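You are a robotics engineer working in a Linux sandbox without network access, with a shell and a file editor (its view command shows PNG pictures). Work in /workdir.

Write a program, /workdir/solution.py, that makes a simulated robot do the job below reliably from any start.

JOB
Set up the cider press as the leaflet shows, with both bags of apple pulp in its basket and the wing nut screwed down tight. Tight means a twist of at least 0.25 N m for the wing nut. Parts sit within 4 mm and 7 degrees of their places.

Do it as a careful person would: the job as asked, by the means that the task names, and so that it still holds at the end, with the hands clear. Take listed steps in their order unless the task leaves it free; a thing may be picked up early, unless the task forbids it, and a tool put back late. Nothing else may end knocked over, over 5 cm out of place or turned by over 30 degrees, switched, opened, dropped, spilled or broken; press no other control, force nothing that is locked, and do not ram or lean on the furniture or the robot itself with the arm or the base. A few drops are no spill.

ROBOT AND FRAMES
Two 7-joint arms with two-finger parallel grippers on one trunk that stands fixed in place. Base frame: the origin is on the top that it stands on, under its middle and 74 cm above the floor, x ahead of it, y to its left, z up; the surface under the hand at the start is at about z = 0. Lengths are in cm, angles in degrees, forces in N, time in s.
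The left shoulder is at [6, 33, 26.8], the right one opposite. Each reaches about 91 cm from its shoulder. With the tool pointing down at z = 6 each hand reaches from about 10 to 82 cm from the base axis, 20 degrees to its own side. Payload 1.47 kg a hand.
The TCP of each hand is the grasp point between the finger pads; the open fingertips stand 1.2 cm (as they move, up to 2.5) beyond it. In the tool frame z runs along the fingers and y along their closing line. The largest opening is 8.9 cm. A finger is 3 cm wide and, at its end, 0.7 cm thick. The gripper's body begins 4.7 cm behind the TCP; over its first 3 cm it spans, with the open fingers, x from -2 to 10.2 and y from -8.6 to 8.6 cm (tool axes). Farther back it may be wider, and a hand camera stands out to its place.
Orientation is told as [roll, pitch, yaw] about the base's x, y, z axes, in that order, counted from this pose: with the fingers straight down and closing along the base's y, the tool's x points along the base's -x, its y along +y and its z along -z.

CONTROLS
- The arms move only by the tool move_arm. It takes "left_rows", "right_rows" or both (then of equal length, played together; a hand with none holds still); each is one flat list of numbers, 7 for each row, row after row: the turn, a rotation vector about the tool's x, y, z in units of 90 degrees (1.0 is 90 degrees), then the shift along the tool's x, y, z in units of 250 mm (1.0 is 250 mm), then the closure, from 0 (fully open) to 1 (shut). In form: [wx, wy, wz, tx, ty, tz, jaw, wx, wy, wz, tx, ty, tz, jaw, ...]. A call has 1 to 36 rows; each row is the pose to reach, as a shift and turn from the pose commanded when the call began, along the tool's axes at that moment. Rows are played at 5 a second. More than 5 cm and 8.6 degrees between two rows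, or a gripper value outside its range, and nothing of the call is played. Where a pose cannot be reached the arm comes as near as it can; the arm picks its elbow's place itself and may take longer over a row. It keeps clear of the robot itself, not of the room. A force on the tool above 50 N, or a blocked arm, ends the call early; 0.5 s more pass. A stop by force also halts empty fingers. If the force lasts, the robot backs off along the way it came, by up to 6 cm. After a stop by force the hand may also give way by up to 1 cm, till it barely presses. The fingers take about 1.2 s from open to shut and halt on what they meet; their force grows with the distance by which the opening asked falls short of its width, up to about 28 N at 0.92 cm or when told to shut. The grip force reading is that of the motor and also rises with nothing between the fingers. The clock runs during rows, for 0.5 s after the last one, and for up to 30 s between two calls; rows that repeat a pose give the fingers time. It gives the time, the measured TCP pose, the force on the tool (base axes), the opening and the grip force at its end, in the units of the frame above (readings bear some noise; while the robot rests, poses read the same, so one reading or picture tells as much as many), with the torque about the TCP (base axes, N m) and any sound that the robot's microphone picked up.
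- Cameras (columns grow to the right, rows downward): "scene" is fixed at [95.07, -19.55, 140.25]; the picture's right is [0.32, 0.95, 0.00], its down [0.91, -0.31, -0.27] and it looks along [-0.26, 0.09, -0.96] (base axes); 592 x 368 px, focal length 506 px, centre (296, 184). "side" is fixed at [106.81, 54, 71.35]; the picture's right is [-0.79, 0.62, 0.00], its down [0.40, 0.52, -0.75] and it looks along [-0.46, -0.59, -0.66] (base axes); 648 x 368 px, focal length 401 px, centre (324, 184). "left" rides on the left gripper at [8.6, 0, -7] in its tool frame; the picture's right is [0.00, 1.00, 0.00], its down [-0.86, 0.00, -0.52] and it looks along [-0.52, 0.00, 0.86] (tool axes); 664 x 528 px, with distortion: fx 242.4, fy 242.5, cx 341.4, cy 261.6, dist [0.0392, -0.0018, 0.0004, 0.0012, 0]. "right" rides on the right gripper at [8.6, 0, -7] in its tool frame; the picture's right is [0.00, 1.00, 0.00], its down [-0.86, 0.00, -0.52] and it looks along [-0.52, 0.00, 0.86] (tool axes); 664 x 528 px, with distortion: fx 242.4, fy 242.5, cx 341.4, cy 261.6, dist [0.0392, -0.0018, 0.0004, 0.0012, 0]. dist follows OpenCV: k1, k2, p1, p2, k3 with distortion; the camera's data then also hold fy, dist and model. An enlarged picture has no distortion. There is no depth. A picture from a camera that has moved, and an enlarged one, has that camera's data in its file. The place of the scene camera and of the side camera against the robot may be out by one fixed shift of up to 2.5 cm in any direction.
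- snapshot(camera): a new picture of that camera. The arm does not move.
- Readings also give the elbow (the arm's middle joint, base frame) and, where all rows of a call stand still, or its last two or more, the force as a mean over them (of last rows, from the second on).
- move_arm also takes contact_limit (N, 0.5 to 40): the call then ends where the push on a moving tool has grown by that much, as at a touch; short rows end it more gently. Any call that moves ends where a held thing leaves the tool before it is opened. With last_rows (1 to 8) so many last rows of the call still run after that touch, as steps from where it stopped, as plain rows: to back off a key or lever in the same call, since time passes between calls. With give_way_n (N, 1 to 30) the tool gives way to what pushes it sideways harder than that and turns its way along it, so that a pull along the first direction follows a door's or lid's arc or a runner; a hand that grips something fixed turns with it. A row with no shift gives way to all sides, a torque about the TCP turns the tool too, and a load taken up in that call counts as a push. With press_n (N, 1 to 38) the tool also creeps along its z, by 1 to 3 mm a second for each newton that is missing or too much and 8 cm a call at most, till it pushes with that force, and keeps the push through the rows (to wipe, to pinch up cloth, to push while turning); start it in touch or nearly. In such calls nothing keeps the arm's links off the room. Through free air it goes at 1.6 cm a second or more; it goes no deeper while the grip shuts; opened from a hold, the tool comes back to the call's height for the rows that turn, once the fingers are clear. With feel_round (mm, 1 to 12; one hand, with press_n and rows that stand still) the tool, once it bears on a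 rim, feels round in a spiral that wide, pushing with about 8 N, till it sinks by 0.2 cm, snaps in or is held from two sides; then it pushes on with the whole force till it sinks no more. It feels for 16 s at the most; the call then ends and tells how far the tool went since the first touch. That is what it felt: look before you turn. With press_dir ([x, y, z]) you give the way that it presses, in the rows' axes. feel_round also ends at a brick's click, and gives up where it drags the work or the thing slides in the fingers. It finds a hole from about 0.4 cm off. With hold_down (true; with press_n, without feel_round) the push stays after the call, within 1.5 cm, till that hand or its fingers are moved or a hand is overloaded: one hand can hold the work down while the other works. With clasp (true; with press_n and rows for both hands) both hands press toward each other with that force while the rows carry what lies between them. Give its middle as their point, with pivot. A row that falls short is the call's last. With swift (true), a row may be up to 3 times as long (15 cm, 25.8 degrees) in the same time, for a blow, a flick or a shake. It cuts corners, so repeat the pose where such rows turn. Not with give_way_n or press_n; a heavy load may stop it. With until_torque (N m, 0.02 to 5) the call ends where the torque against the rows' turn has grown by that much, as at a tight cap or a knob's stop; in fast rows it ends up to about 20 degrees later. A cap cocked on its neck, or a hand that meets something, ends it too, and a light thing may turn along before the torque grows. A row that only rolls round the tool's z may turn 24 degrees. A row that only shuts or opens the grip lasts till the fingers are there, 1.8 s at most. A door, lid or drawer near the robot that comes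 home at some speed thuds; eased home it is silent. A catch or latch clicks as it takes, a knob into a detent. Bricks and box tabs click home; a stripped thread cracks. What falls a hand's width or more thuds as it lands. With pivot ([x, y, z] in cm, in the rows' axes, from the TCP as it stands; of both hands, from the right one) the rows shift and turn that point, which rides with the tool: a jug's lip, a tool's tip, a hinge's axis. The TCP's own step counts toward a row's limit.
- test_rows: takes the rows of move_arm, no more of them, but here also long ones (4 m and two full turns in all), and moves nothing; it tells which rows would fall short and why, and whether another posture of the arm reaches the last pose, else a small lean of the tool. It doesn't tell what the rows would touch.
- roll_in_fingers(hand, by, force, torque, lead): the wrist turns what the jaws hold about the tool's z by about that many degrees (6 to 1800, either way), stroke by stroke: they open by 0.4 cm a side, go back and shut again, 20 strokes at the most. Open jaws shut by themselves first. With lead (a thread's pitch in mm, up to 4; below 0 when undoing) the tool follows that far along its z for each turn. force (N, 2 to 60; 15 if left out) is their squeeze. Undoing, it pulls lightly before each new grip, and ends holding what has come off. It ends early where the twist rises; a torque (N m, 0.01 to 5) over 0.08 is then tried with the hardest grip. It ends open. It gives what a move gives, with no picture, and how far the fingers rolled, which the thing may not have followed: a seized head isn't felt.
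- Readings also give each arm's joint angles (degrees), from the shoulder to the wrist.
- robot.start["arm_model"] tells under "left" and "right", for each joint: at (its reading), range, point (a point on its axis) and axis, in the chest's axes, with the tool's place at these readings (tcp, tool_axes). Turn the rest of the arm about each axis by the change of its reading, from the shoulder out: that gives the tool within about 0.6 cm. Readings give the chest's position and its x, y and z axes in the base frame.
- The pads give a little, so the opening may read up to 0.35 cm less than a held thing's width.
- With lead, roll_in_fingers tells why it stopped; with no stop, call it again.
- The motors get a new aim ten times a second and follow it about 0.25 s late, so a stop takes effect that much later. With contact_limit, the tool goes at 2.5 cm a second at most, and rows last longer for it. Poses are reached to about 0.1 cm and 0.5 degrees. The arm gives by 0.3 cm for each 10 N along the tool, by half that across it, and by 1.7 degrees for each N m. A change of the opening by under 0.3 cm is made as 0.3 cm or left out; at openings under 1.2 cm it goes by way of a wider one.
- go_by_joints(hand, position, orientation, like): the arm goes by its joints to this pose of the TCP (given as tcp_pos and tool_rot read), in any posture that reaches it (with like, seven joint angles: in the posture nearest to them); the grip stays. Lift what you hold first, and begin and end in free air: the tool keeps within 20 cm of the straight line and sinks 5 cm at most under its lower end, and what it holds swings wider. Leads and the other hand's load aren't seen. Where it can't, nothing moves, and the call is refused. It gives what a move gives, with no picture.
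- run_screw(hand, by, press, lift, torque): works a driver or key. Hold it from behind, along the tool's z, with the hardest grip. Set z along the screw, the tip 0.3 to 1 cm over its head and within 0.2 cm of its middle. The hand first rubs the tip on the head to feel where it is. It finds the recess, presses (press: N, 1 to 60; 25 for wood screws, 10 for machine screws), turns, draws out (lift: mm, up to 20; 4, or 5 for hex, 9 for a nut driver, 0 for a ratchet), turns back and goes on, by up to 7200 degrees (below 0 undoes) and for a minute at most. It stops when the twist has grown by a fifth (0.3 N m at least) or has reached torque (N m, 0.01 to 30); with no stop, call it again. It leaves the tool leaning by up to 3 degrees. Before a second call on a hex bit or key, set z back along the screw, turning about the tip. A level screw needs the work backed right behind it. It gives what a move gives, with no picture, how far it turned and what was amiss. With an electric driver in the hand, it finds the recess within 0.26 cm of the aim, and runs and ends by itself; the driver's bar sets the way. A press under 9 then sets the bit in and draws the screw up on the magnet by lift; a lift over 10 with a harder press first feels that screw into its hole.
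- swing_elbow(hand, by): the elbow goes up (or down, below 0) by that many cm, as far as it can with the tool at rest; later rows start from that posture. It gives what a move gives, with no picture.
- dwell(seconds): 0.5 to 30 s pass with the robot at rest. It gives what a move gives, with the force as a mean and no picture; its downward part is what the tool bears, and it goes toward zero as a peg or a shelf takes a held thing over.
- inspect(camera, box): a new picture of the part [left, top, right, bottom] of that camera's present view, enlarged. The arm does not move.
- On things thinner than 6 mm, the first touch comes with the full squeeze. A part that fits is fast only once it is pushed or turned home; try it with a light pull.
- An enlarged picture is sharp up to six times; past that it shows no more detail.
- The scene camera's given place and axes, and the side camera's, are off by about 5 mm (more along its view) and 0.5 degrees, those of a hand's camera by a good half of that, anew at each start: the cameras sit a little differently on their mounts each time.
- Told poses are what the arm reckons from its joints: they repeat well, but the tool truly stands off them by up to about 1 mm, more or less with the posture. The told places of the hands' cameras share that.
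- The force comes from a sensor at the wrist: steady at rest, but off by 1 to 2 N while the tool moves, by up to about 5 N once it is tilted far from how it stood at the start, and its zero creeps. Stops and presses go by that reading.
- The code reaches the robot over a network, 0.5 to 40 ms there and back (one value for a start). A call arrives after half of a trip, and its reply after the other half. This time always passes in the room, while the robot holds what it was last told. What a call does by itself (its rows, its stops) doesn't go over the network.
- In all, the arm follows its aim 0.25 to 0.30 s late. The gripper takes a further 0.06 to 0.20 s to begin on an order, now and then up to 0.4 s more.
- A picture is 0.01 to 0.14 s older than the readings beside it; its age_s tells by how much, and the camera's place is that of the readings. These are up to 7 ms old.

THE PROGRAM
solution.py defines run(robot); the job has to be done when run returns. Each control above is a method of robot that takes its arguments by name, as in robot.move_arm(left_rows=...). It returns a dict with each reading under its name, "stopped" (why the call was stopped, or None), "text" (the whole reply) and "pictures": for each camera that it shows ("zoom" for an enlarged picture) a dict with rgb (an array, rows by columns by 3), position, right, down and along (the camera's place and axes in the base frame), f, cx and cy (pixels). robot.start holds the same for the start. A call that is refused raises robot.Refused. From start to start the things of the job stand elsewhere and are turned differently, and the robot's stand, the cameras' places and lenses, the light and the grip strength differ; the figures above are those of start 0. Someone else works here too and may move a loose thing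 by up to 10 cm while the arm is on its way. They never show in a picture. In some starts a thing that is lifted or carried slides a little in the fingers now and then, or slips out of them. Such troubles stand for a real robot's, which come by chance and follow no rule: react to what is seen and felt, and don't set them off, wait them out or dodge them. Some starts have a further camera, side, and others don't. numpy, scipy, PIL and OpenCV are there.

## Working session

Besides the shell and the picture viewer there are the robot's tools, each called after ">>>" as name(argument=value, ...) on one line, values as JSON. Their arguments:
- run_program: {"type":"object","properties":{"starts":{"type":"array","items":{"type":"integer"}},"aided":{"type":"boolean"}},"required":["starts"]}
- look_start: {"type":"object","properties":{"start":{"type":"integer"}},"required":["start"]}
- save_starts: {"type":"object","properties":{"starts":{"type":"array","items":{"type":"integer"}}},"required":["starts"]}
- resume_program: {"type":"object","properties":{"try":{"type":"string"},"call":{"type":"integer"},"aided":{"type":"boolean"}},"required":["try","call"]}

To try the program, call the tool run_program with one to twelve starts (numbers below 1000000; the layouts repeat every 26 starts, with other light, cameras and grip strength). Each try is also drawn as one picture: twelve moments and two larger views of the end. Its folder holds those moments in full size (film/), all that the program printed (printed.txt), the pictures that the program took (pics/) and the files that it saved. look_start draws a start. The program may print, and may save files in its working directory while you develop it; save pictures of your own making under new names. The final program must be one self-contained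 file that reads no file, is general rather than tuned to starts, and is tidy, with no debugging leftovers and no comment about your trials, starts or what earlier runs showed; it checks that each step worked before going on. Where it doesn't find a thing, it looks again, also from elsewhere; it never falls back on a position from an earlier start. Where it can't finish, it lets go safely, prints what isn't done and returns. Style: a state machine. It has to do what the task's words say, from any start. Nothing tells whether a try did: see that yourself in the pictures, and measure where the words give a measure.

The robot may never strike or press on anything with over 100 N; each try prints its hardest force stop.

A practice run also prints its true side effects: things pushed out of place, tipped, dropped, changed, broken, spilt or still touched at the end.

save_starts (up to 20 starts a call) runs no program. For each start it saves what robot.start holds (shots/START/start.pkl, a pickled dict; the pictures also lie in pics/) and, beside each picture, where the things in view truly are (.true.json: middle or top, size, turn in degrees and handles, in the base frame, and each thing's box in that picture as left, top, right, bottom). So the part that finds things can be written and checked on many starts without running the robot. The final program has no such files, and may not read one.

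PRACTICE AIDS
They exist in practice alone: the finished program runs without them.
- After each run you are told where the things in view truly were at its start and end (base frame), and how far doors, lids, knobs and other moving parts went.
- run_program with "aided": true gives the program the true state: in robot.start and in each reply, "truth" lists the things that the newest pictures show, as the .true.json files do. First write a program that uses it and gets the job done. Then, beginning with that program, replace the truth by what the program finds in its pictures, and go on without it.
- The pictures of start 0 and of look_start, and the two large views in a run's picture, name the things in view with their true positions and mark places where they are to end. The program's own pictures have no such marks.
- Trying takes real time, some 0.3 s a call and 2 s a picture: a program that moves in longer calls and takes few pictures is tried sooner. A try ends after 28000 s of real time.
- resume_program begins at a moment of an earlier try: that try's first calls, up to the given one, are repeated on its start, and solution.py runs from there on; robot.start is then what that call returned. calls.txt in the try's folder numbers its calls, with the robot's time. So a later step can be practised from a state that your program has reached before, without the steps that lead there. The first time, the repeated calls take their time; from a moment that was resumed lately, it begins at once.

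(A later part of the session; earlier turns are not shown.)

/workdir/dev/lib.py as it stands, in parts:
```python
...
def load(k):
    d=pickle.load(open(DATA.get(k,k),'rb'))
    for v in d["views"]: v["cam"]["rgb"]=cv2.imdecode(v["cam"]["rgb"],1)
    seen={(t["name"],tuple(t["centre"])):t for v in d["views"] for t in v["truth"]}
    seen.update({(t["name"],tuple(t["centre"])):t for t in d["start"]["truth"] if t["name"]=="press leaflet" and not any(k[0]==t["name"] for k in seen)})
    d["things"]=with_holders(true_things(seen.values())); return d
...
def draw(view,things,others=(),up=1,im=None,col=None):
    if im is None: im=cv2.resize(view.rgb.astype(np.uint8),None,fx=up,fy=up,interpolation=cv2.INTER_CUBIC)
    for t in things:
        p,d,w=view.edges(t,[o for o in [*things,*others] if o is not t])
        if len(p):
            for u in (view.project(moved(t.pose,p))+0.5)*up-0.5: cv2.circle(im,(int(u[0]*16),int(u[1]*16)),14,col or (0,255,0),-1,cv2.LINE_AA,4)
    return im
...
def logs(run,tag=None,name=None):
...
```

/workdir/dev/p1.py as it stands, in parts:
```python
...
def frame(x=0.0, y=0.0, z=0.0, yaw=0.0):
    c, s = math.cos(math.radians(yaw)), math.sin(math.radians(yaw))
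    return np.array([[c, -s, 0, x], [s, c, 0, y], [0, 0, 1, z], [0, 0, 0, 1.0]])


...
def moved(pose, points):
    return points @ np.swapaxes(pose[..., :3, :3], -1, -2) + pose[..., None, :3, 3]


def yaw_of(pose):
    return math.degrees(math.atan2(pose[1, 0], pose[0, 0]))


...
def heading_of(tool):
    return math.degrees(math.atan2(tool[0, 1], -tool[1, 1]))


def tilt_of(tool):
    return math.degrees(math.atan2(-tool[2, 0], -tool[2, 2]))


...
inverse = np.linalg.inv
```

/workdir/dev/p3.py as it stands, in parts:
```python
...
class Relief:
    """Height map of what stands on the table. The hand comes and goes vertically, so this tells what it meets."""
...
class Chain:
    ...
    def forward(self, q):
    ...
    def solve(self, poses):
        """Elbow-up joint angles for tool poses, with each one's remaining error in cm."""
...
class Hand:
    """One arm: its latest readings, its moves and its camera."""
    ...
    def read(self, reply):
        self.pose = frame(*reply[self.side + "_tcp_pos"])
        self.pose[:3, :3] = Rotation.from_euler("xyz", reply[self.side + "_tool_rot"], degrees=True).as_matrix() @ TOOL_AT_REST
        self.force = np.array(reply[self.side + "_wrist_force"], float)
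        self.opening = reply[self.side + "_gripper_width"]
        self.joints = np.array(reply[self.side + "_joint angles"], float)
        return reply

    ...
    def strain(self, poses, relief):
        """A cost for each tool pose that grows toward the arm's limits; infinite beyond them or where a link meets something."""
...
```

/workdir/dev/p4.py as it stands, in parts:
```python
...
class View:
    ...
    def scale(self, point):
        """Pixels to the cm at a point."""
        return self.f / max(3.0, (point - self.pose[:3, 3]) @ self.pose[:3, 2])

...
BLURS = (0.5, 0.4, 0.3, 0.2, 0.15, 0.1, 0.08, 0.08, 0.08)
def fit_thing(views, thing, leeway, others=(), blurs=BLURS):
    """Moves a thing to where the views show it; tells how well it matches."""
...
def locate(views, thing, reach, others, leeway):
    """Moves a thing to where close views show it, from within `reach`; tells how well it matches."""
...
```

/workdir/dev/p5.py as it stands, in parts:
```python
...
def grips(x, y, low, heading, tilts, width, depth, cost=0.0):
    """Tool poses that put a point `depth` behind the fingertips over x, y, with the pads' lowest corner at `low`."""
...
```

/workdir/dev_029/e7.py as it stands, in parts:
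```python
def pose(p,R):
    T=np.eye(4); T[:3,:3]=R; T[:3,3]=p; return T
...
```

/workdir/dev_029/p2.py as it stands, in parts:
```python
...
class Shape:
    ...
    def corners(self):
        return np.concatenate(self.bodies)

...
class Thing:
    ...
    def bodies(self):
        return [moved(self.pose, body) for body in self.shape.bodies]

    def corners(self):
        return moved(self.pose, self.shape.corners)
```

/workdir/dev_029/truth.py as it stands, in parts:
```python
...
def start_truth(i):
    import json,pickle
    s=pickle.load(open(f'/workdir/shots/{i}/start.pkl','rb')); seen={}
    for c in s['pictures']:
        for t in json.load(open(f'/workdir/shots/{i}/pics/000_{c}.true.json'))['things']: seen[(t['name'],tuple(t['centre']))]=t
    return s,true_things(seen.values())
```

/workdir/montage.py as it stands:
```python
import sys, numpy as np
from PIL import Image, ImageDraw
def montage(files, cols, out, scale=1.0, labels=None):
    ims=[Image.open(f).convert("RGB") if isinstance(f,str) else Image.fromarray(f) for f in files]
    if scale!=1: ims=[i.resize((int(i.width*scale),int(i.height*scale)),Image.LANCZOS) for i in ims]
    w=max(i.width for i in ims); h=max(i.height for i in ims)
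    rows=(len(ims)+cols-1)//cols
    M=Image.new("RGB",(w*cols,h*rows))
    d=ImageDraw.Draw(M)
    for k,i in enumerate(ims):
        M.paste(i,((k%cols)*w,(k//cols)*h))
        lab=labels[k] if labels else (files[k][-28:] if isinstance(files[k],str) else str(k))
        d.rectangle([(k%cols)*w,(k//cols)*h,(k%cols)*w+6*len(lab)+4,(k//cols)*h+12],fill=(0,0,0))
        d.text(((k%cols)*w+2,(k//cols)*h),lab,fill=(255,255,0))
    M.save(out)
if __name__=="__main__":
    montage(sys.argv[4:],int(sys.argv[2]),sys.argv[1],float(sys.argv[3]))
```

View /workdir/v/a.png

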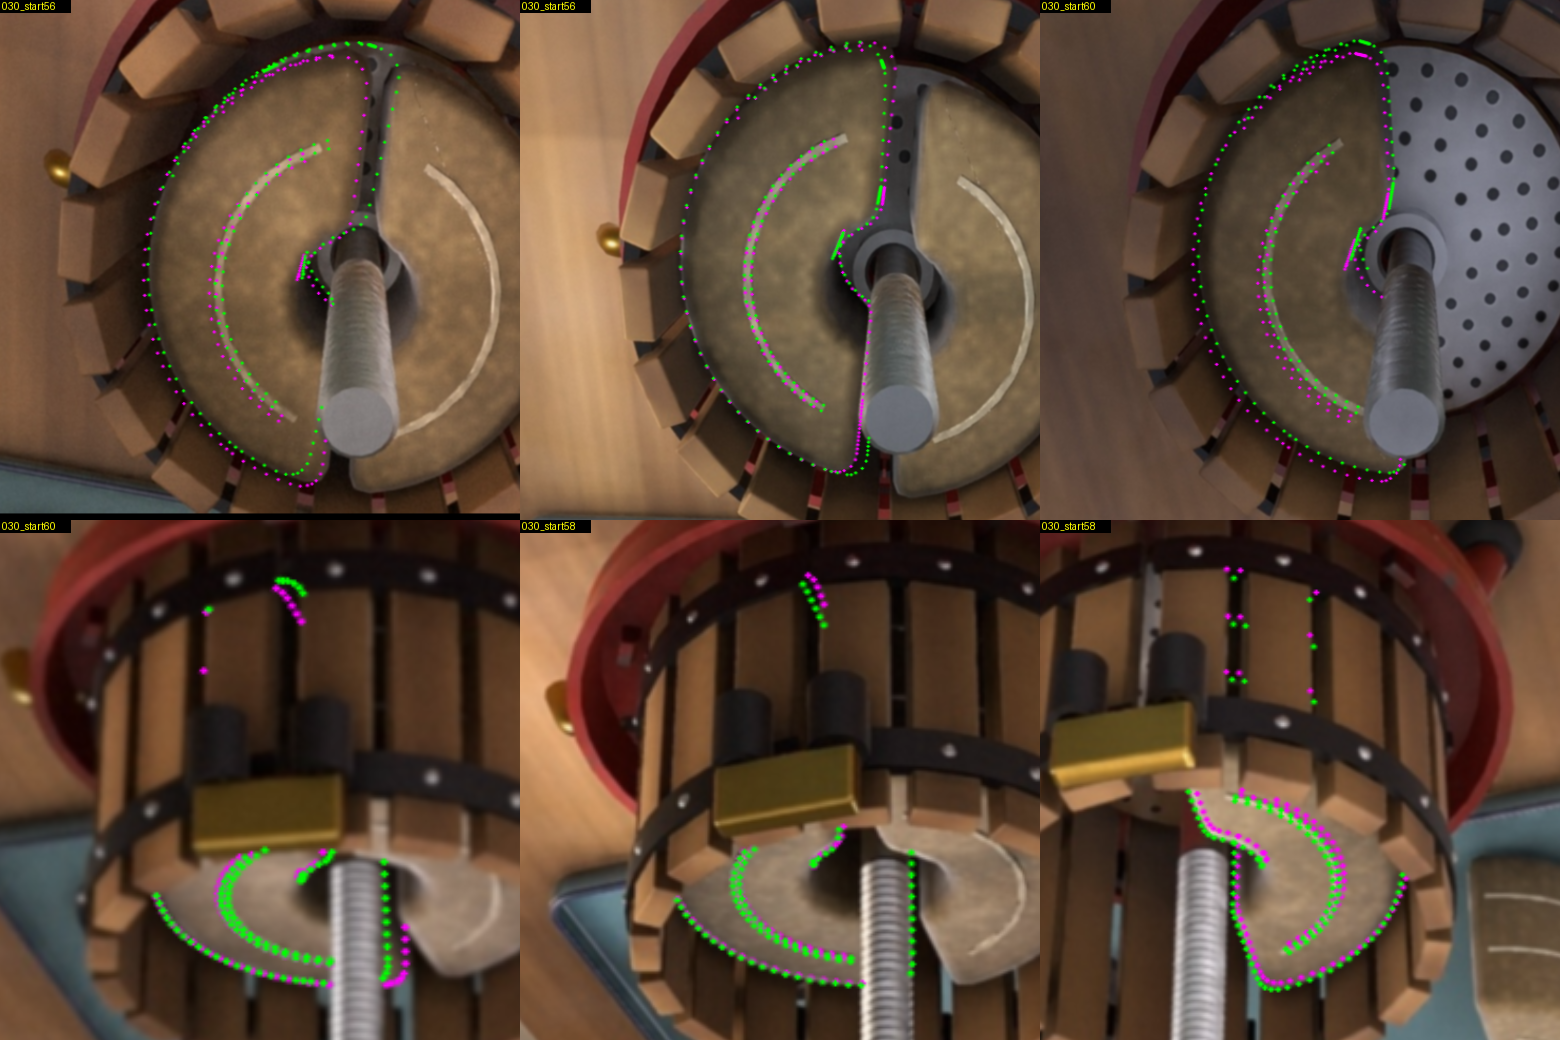

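```bash
cd /workdir; cat > dev/t32.py <<'E'
exec(open('/workdir/dev/lib.py').read())
ims=[];labs=[]
for r,k in (('030_start58',0),('030_start56',1)):
    e=logs(r,('verify',),'bag')[k]; V=e['view']; pan=[o for o in e['others'] if o.name=='pan'][0]
    oth=[o for o in e['others'] if o is not pan]+[e['thing']]
    im=draw(V,[pan]+[o for o in oth if o.name in('basket half','staple')],oth,up=1.4); ims.append(im); labs.append(r)
    print(V.pose[:3,3]-pan.pose[:3,3],V.size,V.scale(pan.pose[:3,3]+[0,0,12]))
montage(ims,2,'v/a.png',1,labs)
E
python dev/t32.py; grep -E "cal " runs/030_start*/dbg.txt | cut -c1-120
```

```text
[ 0.74  5.15 36.98] [664 524] 35.46721759081454
[ 1.04 -5.08 36.99] [664 524] 35.6282520853133
runs/030_start55/dbg.txt:    cal     pan             m 0.77 | err  0.11  0.09  0.00 y  0.2 tilt 0/0
runs/030_start56/dbg.txt:    cal     pan             m 0.77 | err -0.14 -0.07  0.00 y -0.4 tilt 0/0
runs/030_start58/dbg.txt:    cal     pan             m 0.65 | err  0.05 -0.01  0.00 y  0.4 tilt 0/0
runs/030_start59/dbg.txt:    cal     pan             m 0.61 | err -0.01  0.02  0.00 y  0.5 tilt 0/0
runs/030_start59/dbg.txt:    cal     pan             m 0.46 | err  0.10  0.14  0.00 y  0.5 tilt 0/0
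runs/030_start60/dbg.txt:    cal     pan             m 0.74 | err -0.03  0.01  0.00 y -0.1 tilt 0/0
runs/030_start61/dbg.txt:    cal     pan             m 0.82 | err -0.05  0.05  0.00 y -0.4 tilt 0/0
runs/030_start63/dbg.txt:    cal     pan             m 0.82 | err  0.11 -0.02  0.00 y  0.0 tilt 0/0
runs/030_start64/dbg.txt:    cal     pan             m 0.71 | err  0.07 -0.03  0.00 y  0.2 tilt 0/0
runs/030_start78/dbg.txt:    cal     pan             m 0.67 | err  0.16  0.10  0.00 y  0.5 tilt 0/0
runs/030_start79/dbg.txt:    cal     pan             m 0.79 | err -0.07  0.10  0.00 y -0.1 tilt 0/0
runs/030_start80/dbg.txt:    cal     pan             m 0.63 | err  0.04  0.06  0.00 y  0.1 tilt 0/0
runs/030_start80/dbg.txt:    cal     pan             m 0.53 | err -0.08  0.15  0.00 y  0.1 tilt 0/0
runs/030_start88/dbg.txt:    cal     pan             m 0.70 | err  0.04  0.03  0.00 y -0.1 tilt 0/0
```

View /workdir/v/a.png

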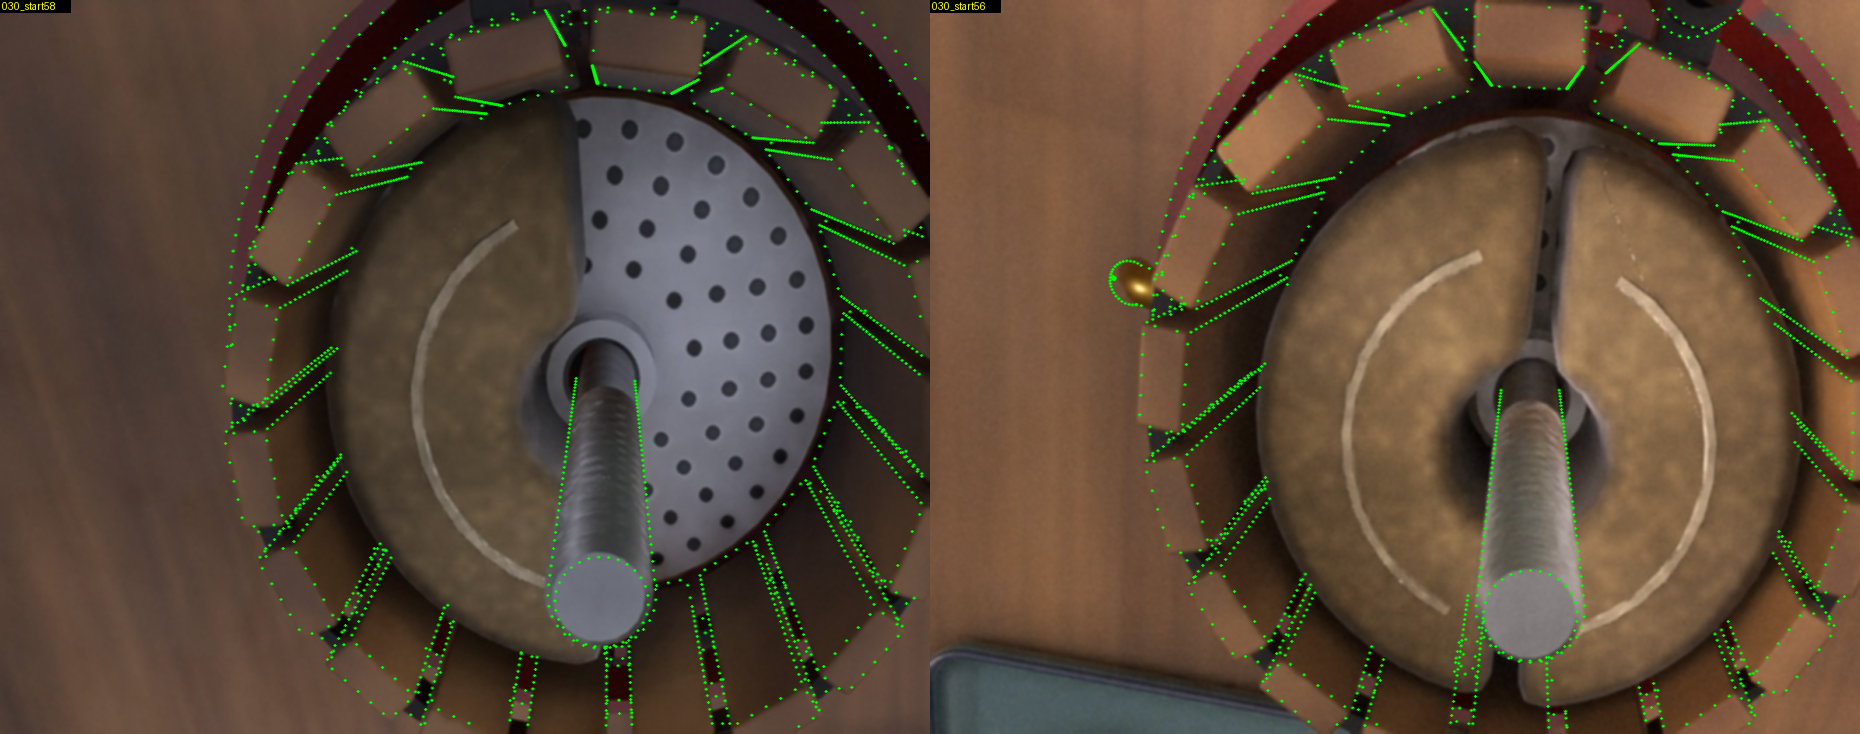

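```bash
cd /workdir; for s in 55 56 58 59 60 64 78 79 80 88; do echo -n "$s: "; grep -E "^    press " runs/030_start$s/dbg.txt | awk '{printf "%s ",$4}' | sed 's/0\././g' | cut -c1-220; echo; done; grep -B3 -A1 -E "finds no way" runs/030_start78/dbg.txt | head -12 | cut -c1-150; grep -E "PLAN drain|SETBACK" runs/030_start78/dbg.txt runs/030_start80/dbg.txt| cut -c1-170 | head -30
```

```text
55: .83 .85 .79 .76 .70 .60 .71 .72 .71 .71 .74 .62 .72 .63 .74 .61 .73 .64 .78 .69 .80 .74 .83 .74 .76 .75 .76 .74 

56: .80 .80 .77 .68 .63 .62 .64 .47 .74 .62 .72 .63 .72 .65 .65 .60 .64 .55 .67 .78 .62 .76 .64 .75 .64 .66 .68 .72 .65 

58: .76 .83 .77 .76 .71 .59 .69 .65 .65 .71 .63 .71 .59 .33 .60 .70 .60 .73 .61 .45 .58 .77 .69 .60 .63 .75 .61 .66 .72 .61 .73 .65 

59: .82 .85 .80 .77 .67 .57 .73 .69 .74 .64 .32 .34 .57 .64 .56 .64 .58 .56 .57 .60 .59 .59 .27 .58 .36 .60 .60 .35 .59 .37 .59 .36 .59 .37 .60 .61 .38 .61 .34 .60 .35 .60 .37 .59 .37 .61 .33 .59 .36 .59 .36 .59 .34 .60 .35 

60: .81 .87 .80 .78 .76 .65 .75 .72 .75 .72 .76 .66 .77 .68 .59 .68 .52 .66 .70 .75 .80 .73 .85 .74 .77 .74 .80 .75 

64: .84 .81 .76 .74 .71 .64 .68 .65 .70 .64 .72 .63 .76 .68 .76 .67 .47 .61 .63 .80 .72 .78 .70 .82 .75 .72 .72 .71 .76 .72 

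78: .84 .84 .84 .84 .84 .84 .84 .75 .83 .80 .77 .76 .67 .73 .70 .70 .70 .69 .63 .70 .61 .76 .64 .44 .62 .83 .76 .83 .79 .80 .72 .72 .76 .73 .69 

79: .82 .86 .78 .79 .74 .66 .72 .74 .73 .73 .72 .64 .74 .64 .55 .64 .62 .67 .66 .72 .82 .73 .84 .76 .74 .72 .77 .72 

80: .83 .83 .83 .83 .84 .83 .83 .74 .83 .74 .76 .65 .67 .67 .65 .26 

88: .84 .85 .77 .78 .76 .67 .72 .70 .73 .68 .72 .68 .72 .71 .80 .69 .57 .67 .81 .72 .72 .74 .82 .73 .82 .79 .79 .73 

    sight   drain plate     m 0.73 | moved -0.01 -0.01  0.08 y  0.0 t 0.2 | err -0.03  0.05  0.02 y  0.0 tilt 0/0
      width 2.6
[135 s, call 83, cpu 62] carry
      SETBACK carry the right arm finds no way
[135 s, call 83, cpu 62] recover
--
    sight   drain plate     m 0.78 | moved -0.03  0.01  0.00 y  0.0 t 0.2 | err  0.04  0.12  0.00 y  0.0 tilt 0/0
      width 2.4
[210 s, call 126, cpu 66] carry
      SETBACK carry the right arm finds no way
[210 s, call 126, cpu 66] recover
--
runs/030_start78/dbg.txt:   PLAN drain plate right cost 2.6 at [ 44.11 -22.61   0.16] h 180 t 37 put h 1 (0, 0, 4.5, 0) side 1.0
runs/030_start78/dbg.txt:      SETBACK carry the right arm finds no way
runs/030_start78/dbg.txt:   PLAN drain plate right cost 2.6 at [ 44.27 -22.74   0.39] h 135 t 37 put h -89 (0, 0, 4.5, 0) side 1.0
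runs/030_start78/dbg.txt:      SETBACK grasp the drain plate is not where it was
runs/030_start78/dbg.txt:   PLAN drain plate right cost 3.5 at [ 48.45 -23.84   0.37] h 150 t 37 put h 61 (0, 0, 4.5, 0) side 1.0
runs/030_start78/dbg.txt:      SETBACK carry the right arm finds no way
runs/030_start78/dbg.txt:   PLAN drain plate right cost 3.0 at [ 48.5  -23.86   0.35] h 150 t 37 put h -14 (0, 0, 4.5, 0) side 1.0
runs/030_start78/dbg.txt:      SETBACK carry the right arm finds no way
runs/030_start78/dbg.txt:   PLAN drain plate right cost 3.0 at [ 48.51 -23.76   0.38] h 150 t 37 put h -14 (0, 0, 4.5, 0) side 1.0
runs/030_start78/dbg.txt:      SETBACK carry the right arm finds no way
runs/030_start78/dbg.txt:   PLAN drain plate right cost 3.5 at [ 48.47 -23.75   0.41] h 150 t 37 put h 61 (0, 0, 4.5, 0) side 1.0
runs/030_start78/dbg.txt:      SETBACK carry the right arm finds no way
runs/030_start78/dbg.txt:   PLAN drain plate right cost 3.5 at [ 48.49 -23.68   0.39] h 150 t 37 put h 61 (0, 0, 4.5, 0) side 1.0
runs/030_start78/dbg.txt:      SETBACK carry the right arm finds no way
runs/030_start78/dbg.txt:   PLAN drain plate right cost 2.8 at [ 48.48 -23.64   0.41] h 135 t 37 put h -89 (0, 0, 4.5, 0) side 1.0
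runs/030_start80/dbg.txt:   PLAN drain plate right cost 3.0 at [46.54 -6.68  0.27] h 165 t 37 put h -29 (0, 0, 4.5, 0) side 1.0
runs/030_start80/dbg.txt:      SETBACK carry the right arm finds no way
runs/030_start80/dbg.txt:   PLAN drain plate right cost 3.4 at [46.61 -6.51  0.2 ] h -180 t 37 put h 76 (0, 0, 4.5, 0) side 1.0
runs/030_start80/dbg.txt:      SETBACK carry the right arm finds no way
runs/030_start80/dbg.txt:   PLAN drain plate right cost 3.6 at [46.51 -6.34  0.61] h 165 t 36 put h 76 (0, 0, 4.5, 0) side 1.0
runs/030_start80/dbg.txt:      SETBACK carry the right arm finds no way
runs/030_start80/dbg.txt:   PLAN drain plate right cost 3.6 at [46.61 -6.37  0.63] h 165 t 36 put h 76 (0, 0, 4.5, 0) side 1.0
runs/030_start80/dbg.txt:      SETBACK carry the right arm finds no way
runs/030_start80/dbg.txt:   PLAN drain plate right cost 3.1 at [46.7  -6.19  0.63] h 165 t 36 put h -14 (0, 0, 4.5, 0) side 1.0
runs/030_start80/dbg.txt:      SETBACK carry the right arm finds no way
runs/030_start80/dbg.txt:   PLAN drain plate right cost 3.5 at [46.84 -6.2   0.66] h 165 t 36 put h 61 (0, 0, 4.5, 0) side 1.0
runs/030_start80/dbg.txt:      SETBACK carry the right arm finds no way
runs/030_start80/dbg.txt:   PLAN drain plate right cost 3.2 at [46.96 -6.16  0.64] h 165 t 36 put h 1 (0, 0, 4.5, 0) side 1.0
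runs/030_start80/dbg.txt:      SETBACK grasp the drain plate is not where it was
runs/030_start80/dbg.txt:   PLAN drain plate right cost 4.0 at [50.19 -9.97  0.18] h 135 t 42 put h -74 (0, 0, 4.5, 0) side 1.0
```

```bash
cd /workdir; cat > dev/t33.py <<'E'
exec(open('/workdir/dev/lib.py').read())
ims=[];labs=[]
L=logs('030_start59',('press','cal'))
P=[e for e in L if e['tag']=='press']; C=[e for e in L if e['tag']=='cal']
low=[e for e in P if e['match']<0.45]
for e in [C[0],P[0],low[0],low[2],low[5],low[-1]]:
    V=e['view']; ims.append(draw(V,[e['thing']],e['others'])); labs.append('%s %.0f m%.2f'%(e['tag'],e['time'],e['match']))
montage(ims,3,'v/a.png',0.85,labs)
E
python dev/t33.py
```

```text
(no output)
```

View /workdir/v/a.png

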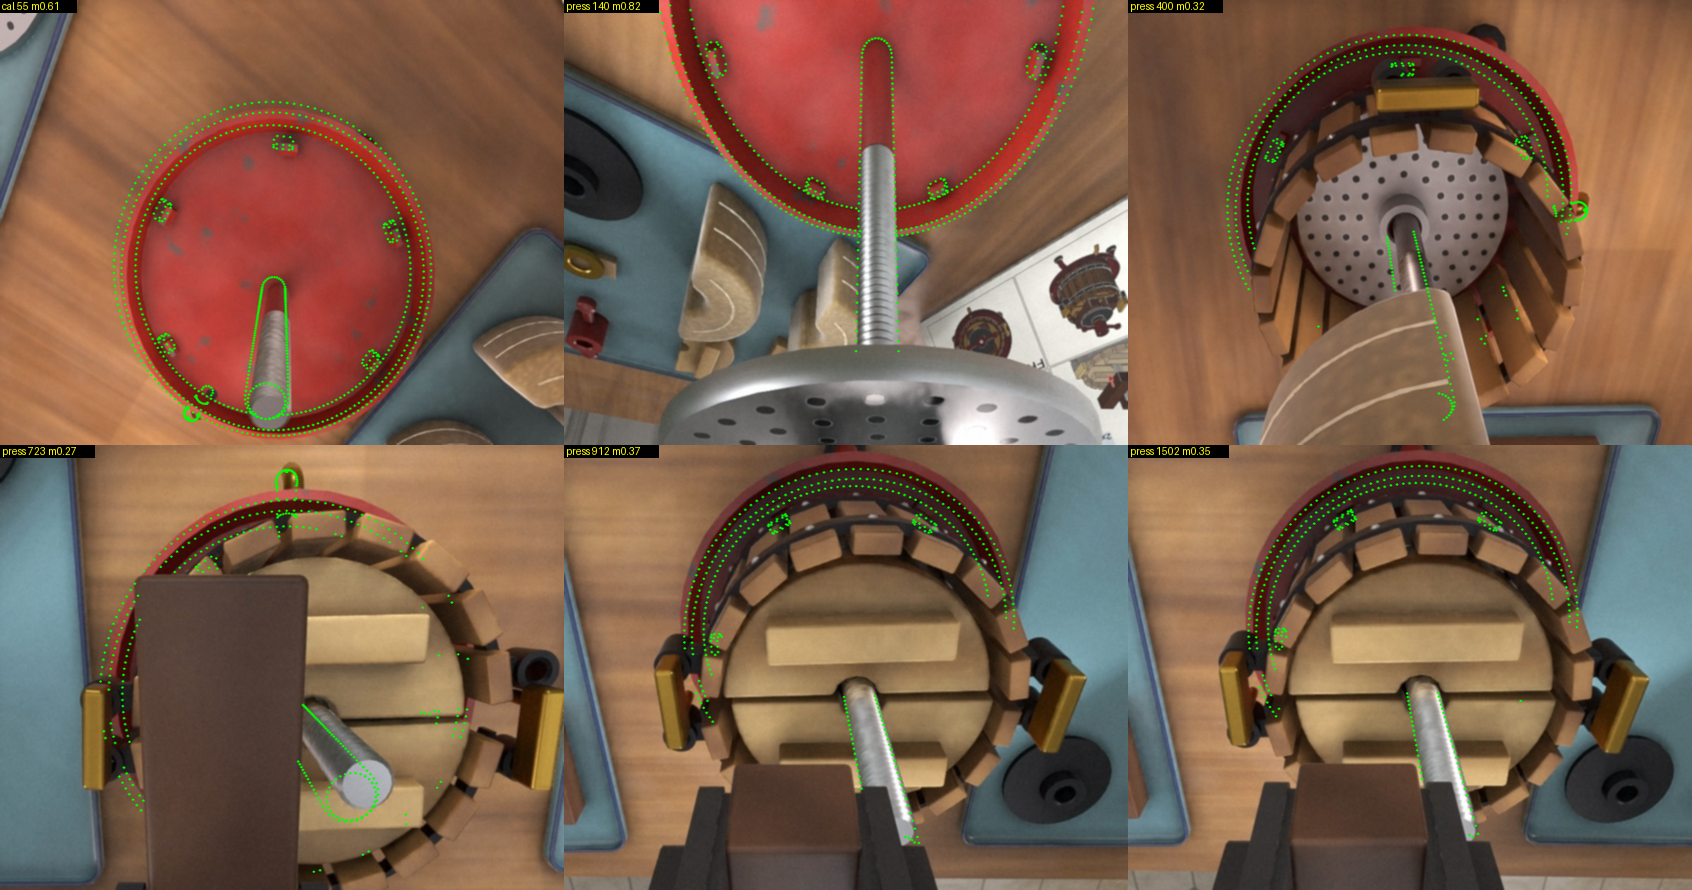

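```bash
cd /workdir; python - <<'E'
import pickle,glob,numpy as np
for d in sorted(glob.glob('/workdir/runs/030_start*')):
    L=pickle.load(open(d+'/log.pkl','rb'))
    c=[e for e in L if e['tag']=='cal'][0]
    ages=[v['cam'].get('age_s') for e in L for v in e['views']]
    ages=[a for a in ages if a is not None]
    print(d[-8:],'cal %.2f'%c['match'],'age',np.round(np.percentile(ages,[0,50,100]),3) if ages else list(c['views'][0]['cam']), 'press median %.2f'%np.median([e['match'] for e in L if e['tag']=='press']))
E
```

```text
_start55 cal 0.77 age [0.016 0.033 0.09 ] press median 0.74
_start56 cal 0.77 age [0.016 0.032 0.076] press median 0.65
_start58 cal 0.65 age [0.015 0.032 0.048] press median 0.66
_start59 cal 0.61 age [0.017 0.033 0.05 ] press median 0.59
_start60 cal 0.74 age [0.023 0.04  0.056] press median 0.75
_start61 cal 0.82 age [0.016 0.032 0.05 ] press median 0.71
_start63 cal 0.82 age [0.015 0.036 0.116] press median 0.71
_start64 cal 0.71 age [0.099 0.116 0.135] press median 0.72
_start78 cal 0.67 age [0.012 0.029 0.061] press median 0.76
_start79 cal 0.79 age [0.02  0.037 0.076] press median 0.73
_start80 cal 0.63 age [0.022 0.038 0.108] press median 0.79
_start88 cal 0.70 age [0.018 0.034 0.065] press median 0.73
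```

```bash
cd /workdir; cat > dev/t34.py <<'E'
exec(open('/workdir/dev/lib.py').read())
for r in sys.argv[1:]:
    e=logs(r,('cal',))[0]; print(r,'%.2f'%e['match'],len(e['views']))
    for V in e['views']:
        t=Thing('pan',e['true'].pose.copy()); m0=fit_thing([V],Thing('pan',e['thing'].pose),(0,0,0,0,0,0.01),(),BLURS[-2:])
        m=locate([V],t,1.5,(),(0.5,0.5,0.5,0,0,0))
        err=inverse(V.told)@V.pose
        print('  m0 %.2f m %.2f'%(m0,m),'off(cam)',V.pose[:3,:3].T@(t.pose[:3,3]-e['true'].pose[:3,3]),'mount',err[:3,3],Rotation.from_matrix(err[:3,:3]).as_rotvec(degrees=True),'f %.0f'%V.f)
E
python dev/t34.py 030_start59 030_start58
```

```text
030_start59 0.61 12
  m0 0.28 m 0.69 off(cam) [0.29 0.21 0.19] mount [-0.17  0.23 -0.27] [0.23 0.47 0.06] f 628
  m0 0.33 m 0.78 off(cam) [0.04 0.18 0.16] mount [-0.17  0.23 -0.27] [0.23 0.47 0.06] f 682
  m0 0.76 m 0.76 off(cam) [-0.04  0.06 -0.04] mount [-0.17  0.23 -0.27] [0.23 0.47 0.06] f 679
  m0 0.69 m 0.68 off(cam) [-0.1  -0.07  0.15] mount [-0.17  0.23 -0.27] [0.23 0.47 0.06] f 673
  m0 0.30 m 0.76 off(cam) [ 0.02 -0.23 -0.01] mount [-0.17  0.23 -0.27] [0.23 0.47 0.06] f 680
  m0 0.27 m 0.79 off(cam) [ 0.28 -0.22 -0.07] mount [-0.17  0.23 -0.27] [0.23 0.47 0.06] f 612
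  m0 0.79 m 0.82 off(cam) [ 0.02 -0.02  0.03] mount [-0.01  0.3   0.12] [-0.37  0.02 -0.12] f 617
  m0 0.84 m 0.83 off(cam) [-0.01  0.01  0.03] mount [-0.01  0.3   0.12] [-0.37  0.02 -0.12] f 667
  m0 0.76 m 0.71 off(cam) [0.03 0.   0.01] mount [-0.01  0.3   0.12] [-0.37  0.02 -0.12] f 680
  m0 0.82 m 0.83 off(cam) [-0.05  0.01  0.02] mount [-0.01  0.3   0.12] [-0.37  0.02 -0.12] f 688
  m0 0.83 m 0.83 off(cam) [-0.03 -0.03  0.02] mount [-0.01  0.3   0.12] [-0.37  0.02 -0.12] f 680
  m0 0.76 m 0.80 off(cam) [-0.03 -0.05  0.01] mount [-0.01  0.3   0.12] [-0.37  0.02 -0.12] f 633
030_start58 0.65 12
  m0 0.43 m 0.71 off(cam) [0.05 0.09 0.12] mount [ 0.09  0.04 -0.01] [-0.02  0.11  0.11] f 631
  m0 0.45 m 0.76 off(cam) [-0.1   0.1   0.07] mount [ 0.09  0.04 -0.01] [-0.02  0.11  0.11] f 686
  m0 0.77 m 0.73 off(cam) [-0.05 -0.   -0.06] mount [ 0.09  0.04 -0.01] [-0.02  0.11  0.11] f 683
  m0 0.70 m 0.66 off(cam) [-0.09 -0.11  0.05] mount [ 0.09  0.04 -0.01] [-0.02  0.11  0.11] f 671
  m0 0.58 m 0.65 off(cam) [ 0.02 -0.13 -0.04] mount [ 0.09  0.04 -0.01] [-0.02  0.11  0.11] f 674
  m0 0.37 m 0.73 off(cam) [ 0.16 -0.11 -0.07] mount [ 0.09  0.04 -0.01] [-0.02  0.11  0.11] f 619
  m0 0.68 m 0.80 off(cam) [-0.01 -0.08 -0.03] mount [-0.08  0.16  0.05] [ 0.15  0.03 -0.52] f 605
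  m0 0.65 m 0.80 off(cam) [ 0.07 -0.06  0.01] mount [-0.08  0.16  0.05] [ 0.15  0.03 -0.52] f 680
  m0 0.80 m 0.80 off(cam) [ 0.08 -0.05  0.03] mount [-0.08  0.16  0.05] [ 0.15  0.03 -0.52] f 667
  m0 0.78 m 0.82 off(cam) [ 0.02  0.01 -0.  ] mount [-0.08  0.16  0.05] [ 0.15  0.03 -0.52] f 671
  m0 0.71 m 0.80 off(cam) [-0.    0.03  0.04] mount [-0.08  0.16  0.05] [ 0.15  0.03 -0.52] f 686
  m0 0.65 m 0.78 off(cam) [-0.05  0.    0.01] mount [-0.08  0.16  0.05] [ 0.15  0.03 -0.52] f 633
```

```bash
cd /workdir; grep -n -E "PLAN|SETBACK|!|leaflet" runs/030_start63/dbg.txt | cut -c1-220; tail -3 runs/030_start63/printed.txt; ls runs/030_start63/film; cat dev/t25.py | head -30
```

```text
3:    leaflet leaflet         m 0.82
23:   PLAN drain plate right cost 3.1 at [ 55.92 -21.28   0.2 ] h 150 t 37 put h -60 (0, 0, 4.5, 0) side 1.0
44:   PLAN basket half right cost 7.8 at [ 67.55 -32.22   0.67] h -52 t -22 put h -45 (0, 0, 4.5, 180) side -1.0
66:   PLAN basket half right cost 9.1 at [ 75.83 -25.84   0.72] h -52 t -22 put h 135 (0, 0, 4.5, 0) side -1.0
90:   PLAN staple right cost 5.8 at [ 79.63 -18.92   0.6 ] h 37 t -20 put h 45 (0, 8, 11.3, 0) side 0.0
96:      ! move_arm stopped in row 4 (right hand): the arm was blocked (upper arm on something outside); the c
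97:      SETBACK grasp the right arm was stopped: stopped in row 4 (right hand): the arm was blocked (upper arm on something outside); the commanded pose is now the measured one
105:   PLAN staple right cost 5.8 at [ 79.59 -18.89   0.6 ] h 38 t -20 put h 45 (0, 8, 11.3, 0) side 0.0
Setback in 'grasp': the right arm was stopped: stopped in row 4 (right hand): the arm was blocked (upper arm on something outside); the commanded pose is now the measured one.
There is no staple that can be taken to its place.
Not done: 1 x staple not in place; 2 x bag not in place; 2 x half-moon plate not in place; 2 x block not in place; 1 x thrust plate not in place; 1 x washer not in place; 1 x wing nut not in place; wing nut not tight.
00_0s.png
01_23s.png
02_44s.png
03_71s.png
04_114s.png
05_135s.png
06_160s.png
07_192s.png
08_225s.png
09_264s.png
10_313s.png
11_352s.png
exec(open('/workdir/dev/lib.py').read())
import types
def diag(i,name,pre):
    s,ts=start_truth(i); ts=with_holders(ts); robot=types.SimpleNamespace(start=s); hands=[Hand(robot,"left"),Hand(robot,"right")]
    pan=[t for t in ts if t.name=="pan"][0]
    for n in pre:
        for t,seat in zip([t for t in ts if t.name==n],KINDS[n].seats): t.pose=pan.pose@frame(*seat)
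    kind=KINDS[name]
    for part in [t for t in ts if t.name==name]:
        R=Relief([b for t in ts if t is not part for b in t.bodies()]); print(i,name,part.pose[:3,3],yaw_of(part.pose))
        turns=np.array([frame(yaw=360*k/part.shape.symmetry) for k in range(part.shape.symmetry)])
        for c,g in kind.grips:
            takes=part.pose@turns@g; puts=pan.pose@np.array([raised(frame(*s),kind.drop)@t for s in kind.seats for t in turns])@g
            sk=gripper_skin(kind.spread); P=moved(takes[0],sk); hr=R.headroom(P[:,None],0.0); k=hr.argmin()
            print("  t%3.0f"%tilt_of(g),"room",R.crowding(takes,kind.spread),sk[k],"strain",[h.strain(takes,R) for h in hands],"put",R.crowding(puts,kind.release),[h.strain(raised(puts,7),R) for h in hands])
diag(0,"bag",["drain plate","basket half","staple"]); diag(11,"staple",["drain plate","basket half"])
```

View /workdir/runs/030_start63/film.png

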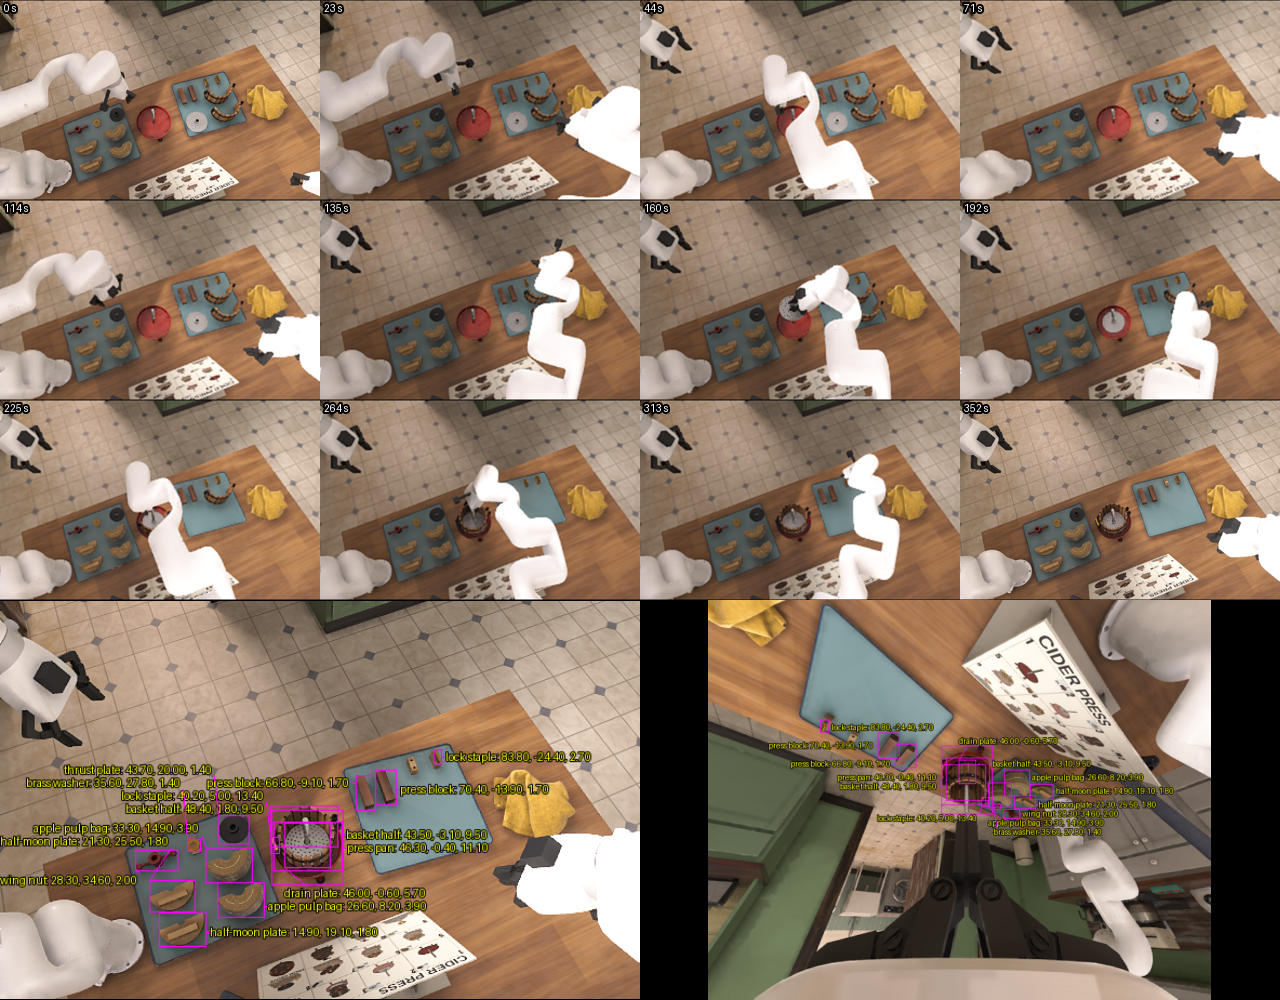

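```bash
cd /workdir; cat > dev/t35.py <<'E'
exec(open('/workdir/dev/lib.py').read())
import types
L=logs('030_start63'); leaf=[e for e in L if e['tag']=='leaflet'][0]['thing']; print(leaf.pose[:3,3],yaw_of(leaf.pose))
s,ts=start_truth(11); robot=types.SimpleNamespace(start=s); h=Hand(robot,"right")
R=Relief(leaf.bodies()); R0=Relief([])
print(h.chain.points, h.chain.range.T)
for part in [t for t in ts if t.name=='staple']:
    print(part.pose[:3,3],yaw_of(part.pose))
    for t in (-10,-20,-30,-40,-50,-60):
      for turn in (0,180):
        g=grips(0,0,2.8,turn,(t if turn==0 else -t,),0.8,0.7)[0][1]
        for P in (part.pose@g,part.pose@frame(yaw=180)@g):
            q,err=h.chain.solve(P[None]); 
            if err[0]>0.1: continue
            pts=h.chain.forward(q)[2][0]
            up=pts[1]+np.linspace(0,1,21)[:,None]*(pts[3]-pts[1])
            lo=leaf.corners(); ridge=moved(leaf.pose,np.array([[-5.3,y,26.4] for y in np.linspace(-21,21,85)]))
            print(' h%4.0f t%3.0f'%(heading_of(P),tilt_of(P)),q[0].round(),'elbow',pts[3].round(),'ridge gap %.1f'%np.linalg.norm(up[:,None]-ridge,axis=2).min(),h.strain(P[None],R),h.strain(P[None],R0))
E
python dev/t35.py; grep -n -A12 "PLAN staple" runs/030_start63/dbg.txt | cut -c1-130 | sed -n 1,9p
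```

```text
[ 19.94 -22.98   0.  ] 42.08216990725113
[[  6.   -32.99  26.8 ]
 [  6.   -32.99  26.8 ]
 [ 19.04 -17.88  48.25]
 [ 21.01 -22.35  50.19]
 [ 33.14 -53.31  61.45]
 [ 33.14 -53.31  61.45]
 [ 34.92 -60.71  51.76]] [[-175. -116. -175.   -3. -175.  -95. -175.]
 [ 175.  118.  175.  181.  175.  178.  175.]]
[ 83.8 -24.4   0.6] 38.0
 h  38 t-20 [  3.  66.   0.  47.  14.  51. -42.] elbow [ 35. -31.  34.] ridge gap 3.9 [inf] [1.09]
 h-142 t 20 [  3.  66.   0.  47.  14.  51. 138.] elbow [ 35. -31.  34.] ridge gap 3.9 [inf] [1.1]
 h  38 t-30 [  3.  58.   0.  64.  30.  35. -56.] elbow [ 34. -32.  38.] ridge gap 5.7 [inf] [0.]
 h-142 t 30 [  3.  58.   0.  64.  30.  35. 124.] elbow [ 34. -32.  38.] ridge gap 5.7 [inf] [0.]
 h  38 t-40 [  3.  56.   0.  72.  53.  28. -77.] elbow [ 33. -32.  39.] ridge gap 6.2 [inf] [0.]
 h-142 t 40 [  3.  56.   0.  72.  53.  28. 103.] elbow [ 33. -32.  39.] ridge gap 6.2 [inf] [0.]
 h  38 t-50 [   3.   55.    0.   75.   79.   27. -102.] elbow [ 33. -32.  39.] ridge gap 6.4 [0.] [0.]
 h-142 t 50 [ 3. 55.  0. 75. 79. 27. 78.] elbow [ 33. -32.  39.] ridge gap 6.4 [0.] [0.]
 h  38 t-60 [   1.   55.    0.   78.  101.   32. -123.] elbow [ 33. -33.  39.] ridge gap 6.5 [0.] [0.]
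 h-142 t 60 [  1.  55.   0.  78. 101.  32.  57.] elbow [ 33. -33.  39.] ridge gap 6.5 [0.] [0.]
[ 79.6 -18.8   0.6] 38.0
 h  38 t-10 [  9.  64.   0.  47.   6.  60. -31.] elbow [ 34. -28.  35.] ridge gap 4.0 [inf] [1.07]
 h-142 t 10 [ 10.  64.   0.  47.   6.  60. 149.] elbow [ 34. -28.  35.] ridge gap 4.0 [inf] [1.07]
 h  38 t-20 [  9.  54.   0.  69.  15.  40. -39.] elbow [ 33. -29.  40.] ridge gap 6.2 [0.] [0.]
 h-142 t 20 [  9.  54.   0.  69.  15.  40. 141.] elbow [ 33. -29.  40.] ridge gap 6.2 [0.] [0.]
 h  38 t-30 [  9.  50.   0.  80.  33.  27. -56.] elbow [ 32. -29.  42.] ridge gap 7.0 [0.] [0.]
 h-142 t 30 [  9.  50.   0.  80.  33.  27. 125.] elbow [ 32. -29.  42.] ridge gap 7.0 [0.] [0.]
 h  38 t-40 [  9.  48.   0.  85.  61.  21. -82.] elbow [ 31. -29.  42.] ridge gap 7.2 [0.] [0.]
 h-142 t 40 [ 9. 48.  0. 85. 61. 21. 98.] elbow [ 31. -29.  42.] ridge gap 7.2 [0.] [0.]
 h  38 t-50 [   9.   48.    0.   86.   91.   22. -111.] elbow [ 31. -29.  42.] ridge gap 7.3 [0.] [0.]
 h-142 t 50 [ 9. 48.  0. 86. 91. 22. 69.] elbow [ 31. -29.  42.] ridge gap 7.3 [0.] [0.]
 h  38 t-60 [   6.   48.    0.   88.  113.   30. -133.] elbow [ 31. -30.  42.] ridge gap 7.4 [0.] [0.]
 h-142 t 60 [  6.  48.   0.  88. 113.  30.  47.] elbow [ 31. -30.  42.] ridge gap 7.4 [0.] [0.]
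90:   PLAN staple right cost 5.8 at [ 79.63 -18.92   0.6 ] h 37 t -20 put h 45 (0, 8, 11.3, 0) side 0.0
91-[270 s, call 177, cpu 87] approach
92-    sight   staple with hol m 0.88 | moved -0.00  0.05  0.00 y  0.1 t 0.0 | err  0.01  0.02  0.00 y -0.4 tilt 0/0
93-[277 s, call 179, cpu 87] grasp
94-    sight   staple with hol m 0.87 | moved  0.02  0.02 -0.01 y  0.1 t 0.0 | err  0.03  0.03 -0.00 y -0.4 tilt 0/0
95-      width 0.79
96-      ! move_arm stopped in row 4 (right hand): the arm was blocked (upper arm on something outside); the c
97-      SETBACK grasp the right arm was stopped: stopped in row 4 (right hand): the arm was blocked (upper arm on something outsi
98-[284 s, call 185, cpu 87] recover
```

```bash
cd /workdir; for s in 55 56 58 59 60 61 63 64 78 79 80 88; do grep -E "PLAN|left the tool|slipped|sound|not where it was" runs/030_start$s/dbg.txt | grep -v "the press is not" | awk -v s=$s '/PLAN/{p=$2" "$3; next} /SETBACK/ && /left the tool/ {next} {print s, p, $0}' | cut -c1-125 ; done; tail -22 runs/030_start80/dbg.txt | cut -c1-150
```

```text
58 staple right       ! move_arm stopped in row 4 (right hand): the held thing left the tool; the commanded pose is now the
58 washer left       ! move_arm stopped in row 7 (left hand): the held thing left the tool; the commanded pose is now the 
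59 half-moon plate       ! move_arm stopped in row 5 (left hand): the held thing left the tool; the commanded pose is now the
59 block right       ! move_arm stopped in row 7 (right hand): the held thing left the tool; the commanded pose is now the
59 block right       ! move_arm stopped in row 5 (right hand): the held thing left the tool; the commanded pose is now the
61 staple right       SETBACK approach the staple is not where it was
61 staple right       SETBACK approach the staple is not where it was
64 block right       ! move_arm stopped in row 5 (right hand): the held thing left the tool; the commanded pose is now the
64 wing nut       ! move_arm stopped in row 5 (left hand): the held thing left the tool; the commanded pose is now the 
78 drain plate       SETBACK grasp the drain plate is not where it was
80 drain plate       SETBACK grasp the drain plate is not where it was
80 staple right       ! move_arm stopped in row 1 (right hand): the held thing left the tool; the commanded pose is now the
    sight   staple with hol m 0.05 | moved -0.01  2.66 -0.00 y 10.3 t 0.0 | err  6.55  0.66 -10.70 y 49.3 tilt 0/0
    sight   staple          m 0.04 | moved  1.75  1.78  0.00 y  9.9 t 0.0 | err -3.11  8.66 -10.90 y  7.9 tilt 0/0
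    sight   staple with hol m 0.06 | moved  2.44  0.68  0.00 y-10.3 t 0.0 | err -2.88  8.70 -10.70 y  2.3 tilt 0/0
    sight   staple          m 0.01 | moved -1.83 -1.95  0.00 y  0.0 t 0.0 | err -2.28  8.59 -10.90 y -6.6 tilt 0/0
    sight   staple          m 0.14 | moved -2.01 -0.06 -0.00 y -5.4 t 0.1 | err  6.51  4.09 -10.90 y 22.0 tilt 0/0
    sight   staple          m 0.15 | moved -1.08  0.61 -0.00 y -9.2 t 0.1 | err  4.86  3.91 -10.90 y 21.1 tilt 0/0
    sight   staple with hol m 0.03 | moved -1.10  1.92  0.00 y  5.3 t 0.0 | err  6.93  7.64 -10.70 y-89.9 tilt 0/0
    sight   staple with hol m 0.07 | moved  2.23 -0.71  0.00 y  9.9 t 0.0 | err  1.68  2.72 -10.70 y-87.9 tilt 0/0
    sight   staple with hol m 0.12 | moved  0.42 -2.35 -0.00 y -9.4 t 0.0 | err  6.54 -2.27 -10.70 y-40.2 tilt 0/0
    sight   staple with hol m 0.07 | moved  2.17  1.07  0.00 y  4.4 t 0.0 | err  7.63  2.34 -10.70 y-86.9 tilt 0/0
    sight   staple          m 0.08 | moved  2.06 -0.73 -0.00 y  5.2 t 0.1 | err  1.74  3.02 -10.90 y 88.6 tilt 0/0
    sight   staple with hol m 0.05 | moved  1.25 -1.87  0.00 y  9.7 t 0.0 | err  1.16  6.98 -10.70 y-86.5 tilt 0/0
    sight   staple          m 0.03 | moved  1.09 -0.15  0.00 y 10.0 t 0.1 | err  2.96  7.16 -10.90 y-85.8 tilt 0/0
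    sight   staple with hol m 0.05 | moved  0.59 -0.68  0.00 y  9.7 t 0.0 | err  2.31  6.99 -10.70 y-86.4 tilt 0/0
    sight   staple          m 0.04 | moved -0.82  0.64  0.00 y-10.0 t 0.0 | err  3.68  6.99 -10.90 y 71.6 tilt 0/0
    sight   staple with hol m 0.05 | moved -1.23 -2.10  0.00 y  5.1 t 0.0 | err  4.79  7.29 -10.70 y-90.0 tilt 0/0
    sight   staple          m 0.22 | moved  2.04 -0.18  0.01 y  9.1 t 0.1 | err  3.96  4.48 -10.89 y  1.5 tilt 0/0
    sight   staple          m 0.23 | moved -2.01  0.33  0.01 y  4.2 t 0.0 | err  3.96  4.48 -10.89 y  1.4 tilt 0/0
    sight   staple with hol m 0.10 | moved  1.70  0.58 -0.00 y  9.6 t 0.0 | err  0.43  4.37 -10.70 y  4.4 tilt 0/0
[914 s, call 583, cpu 171] choose
[914 s, call 583, cpu 171] withdraw
[925 s, call 584, cpu 171] report
```

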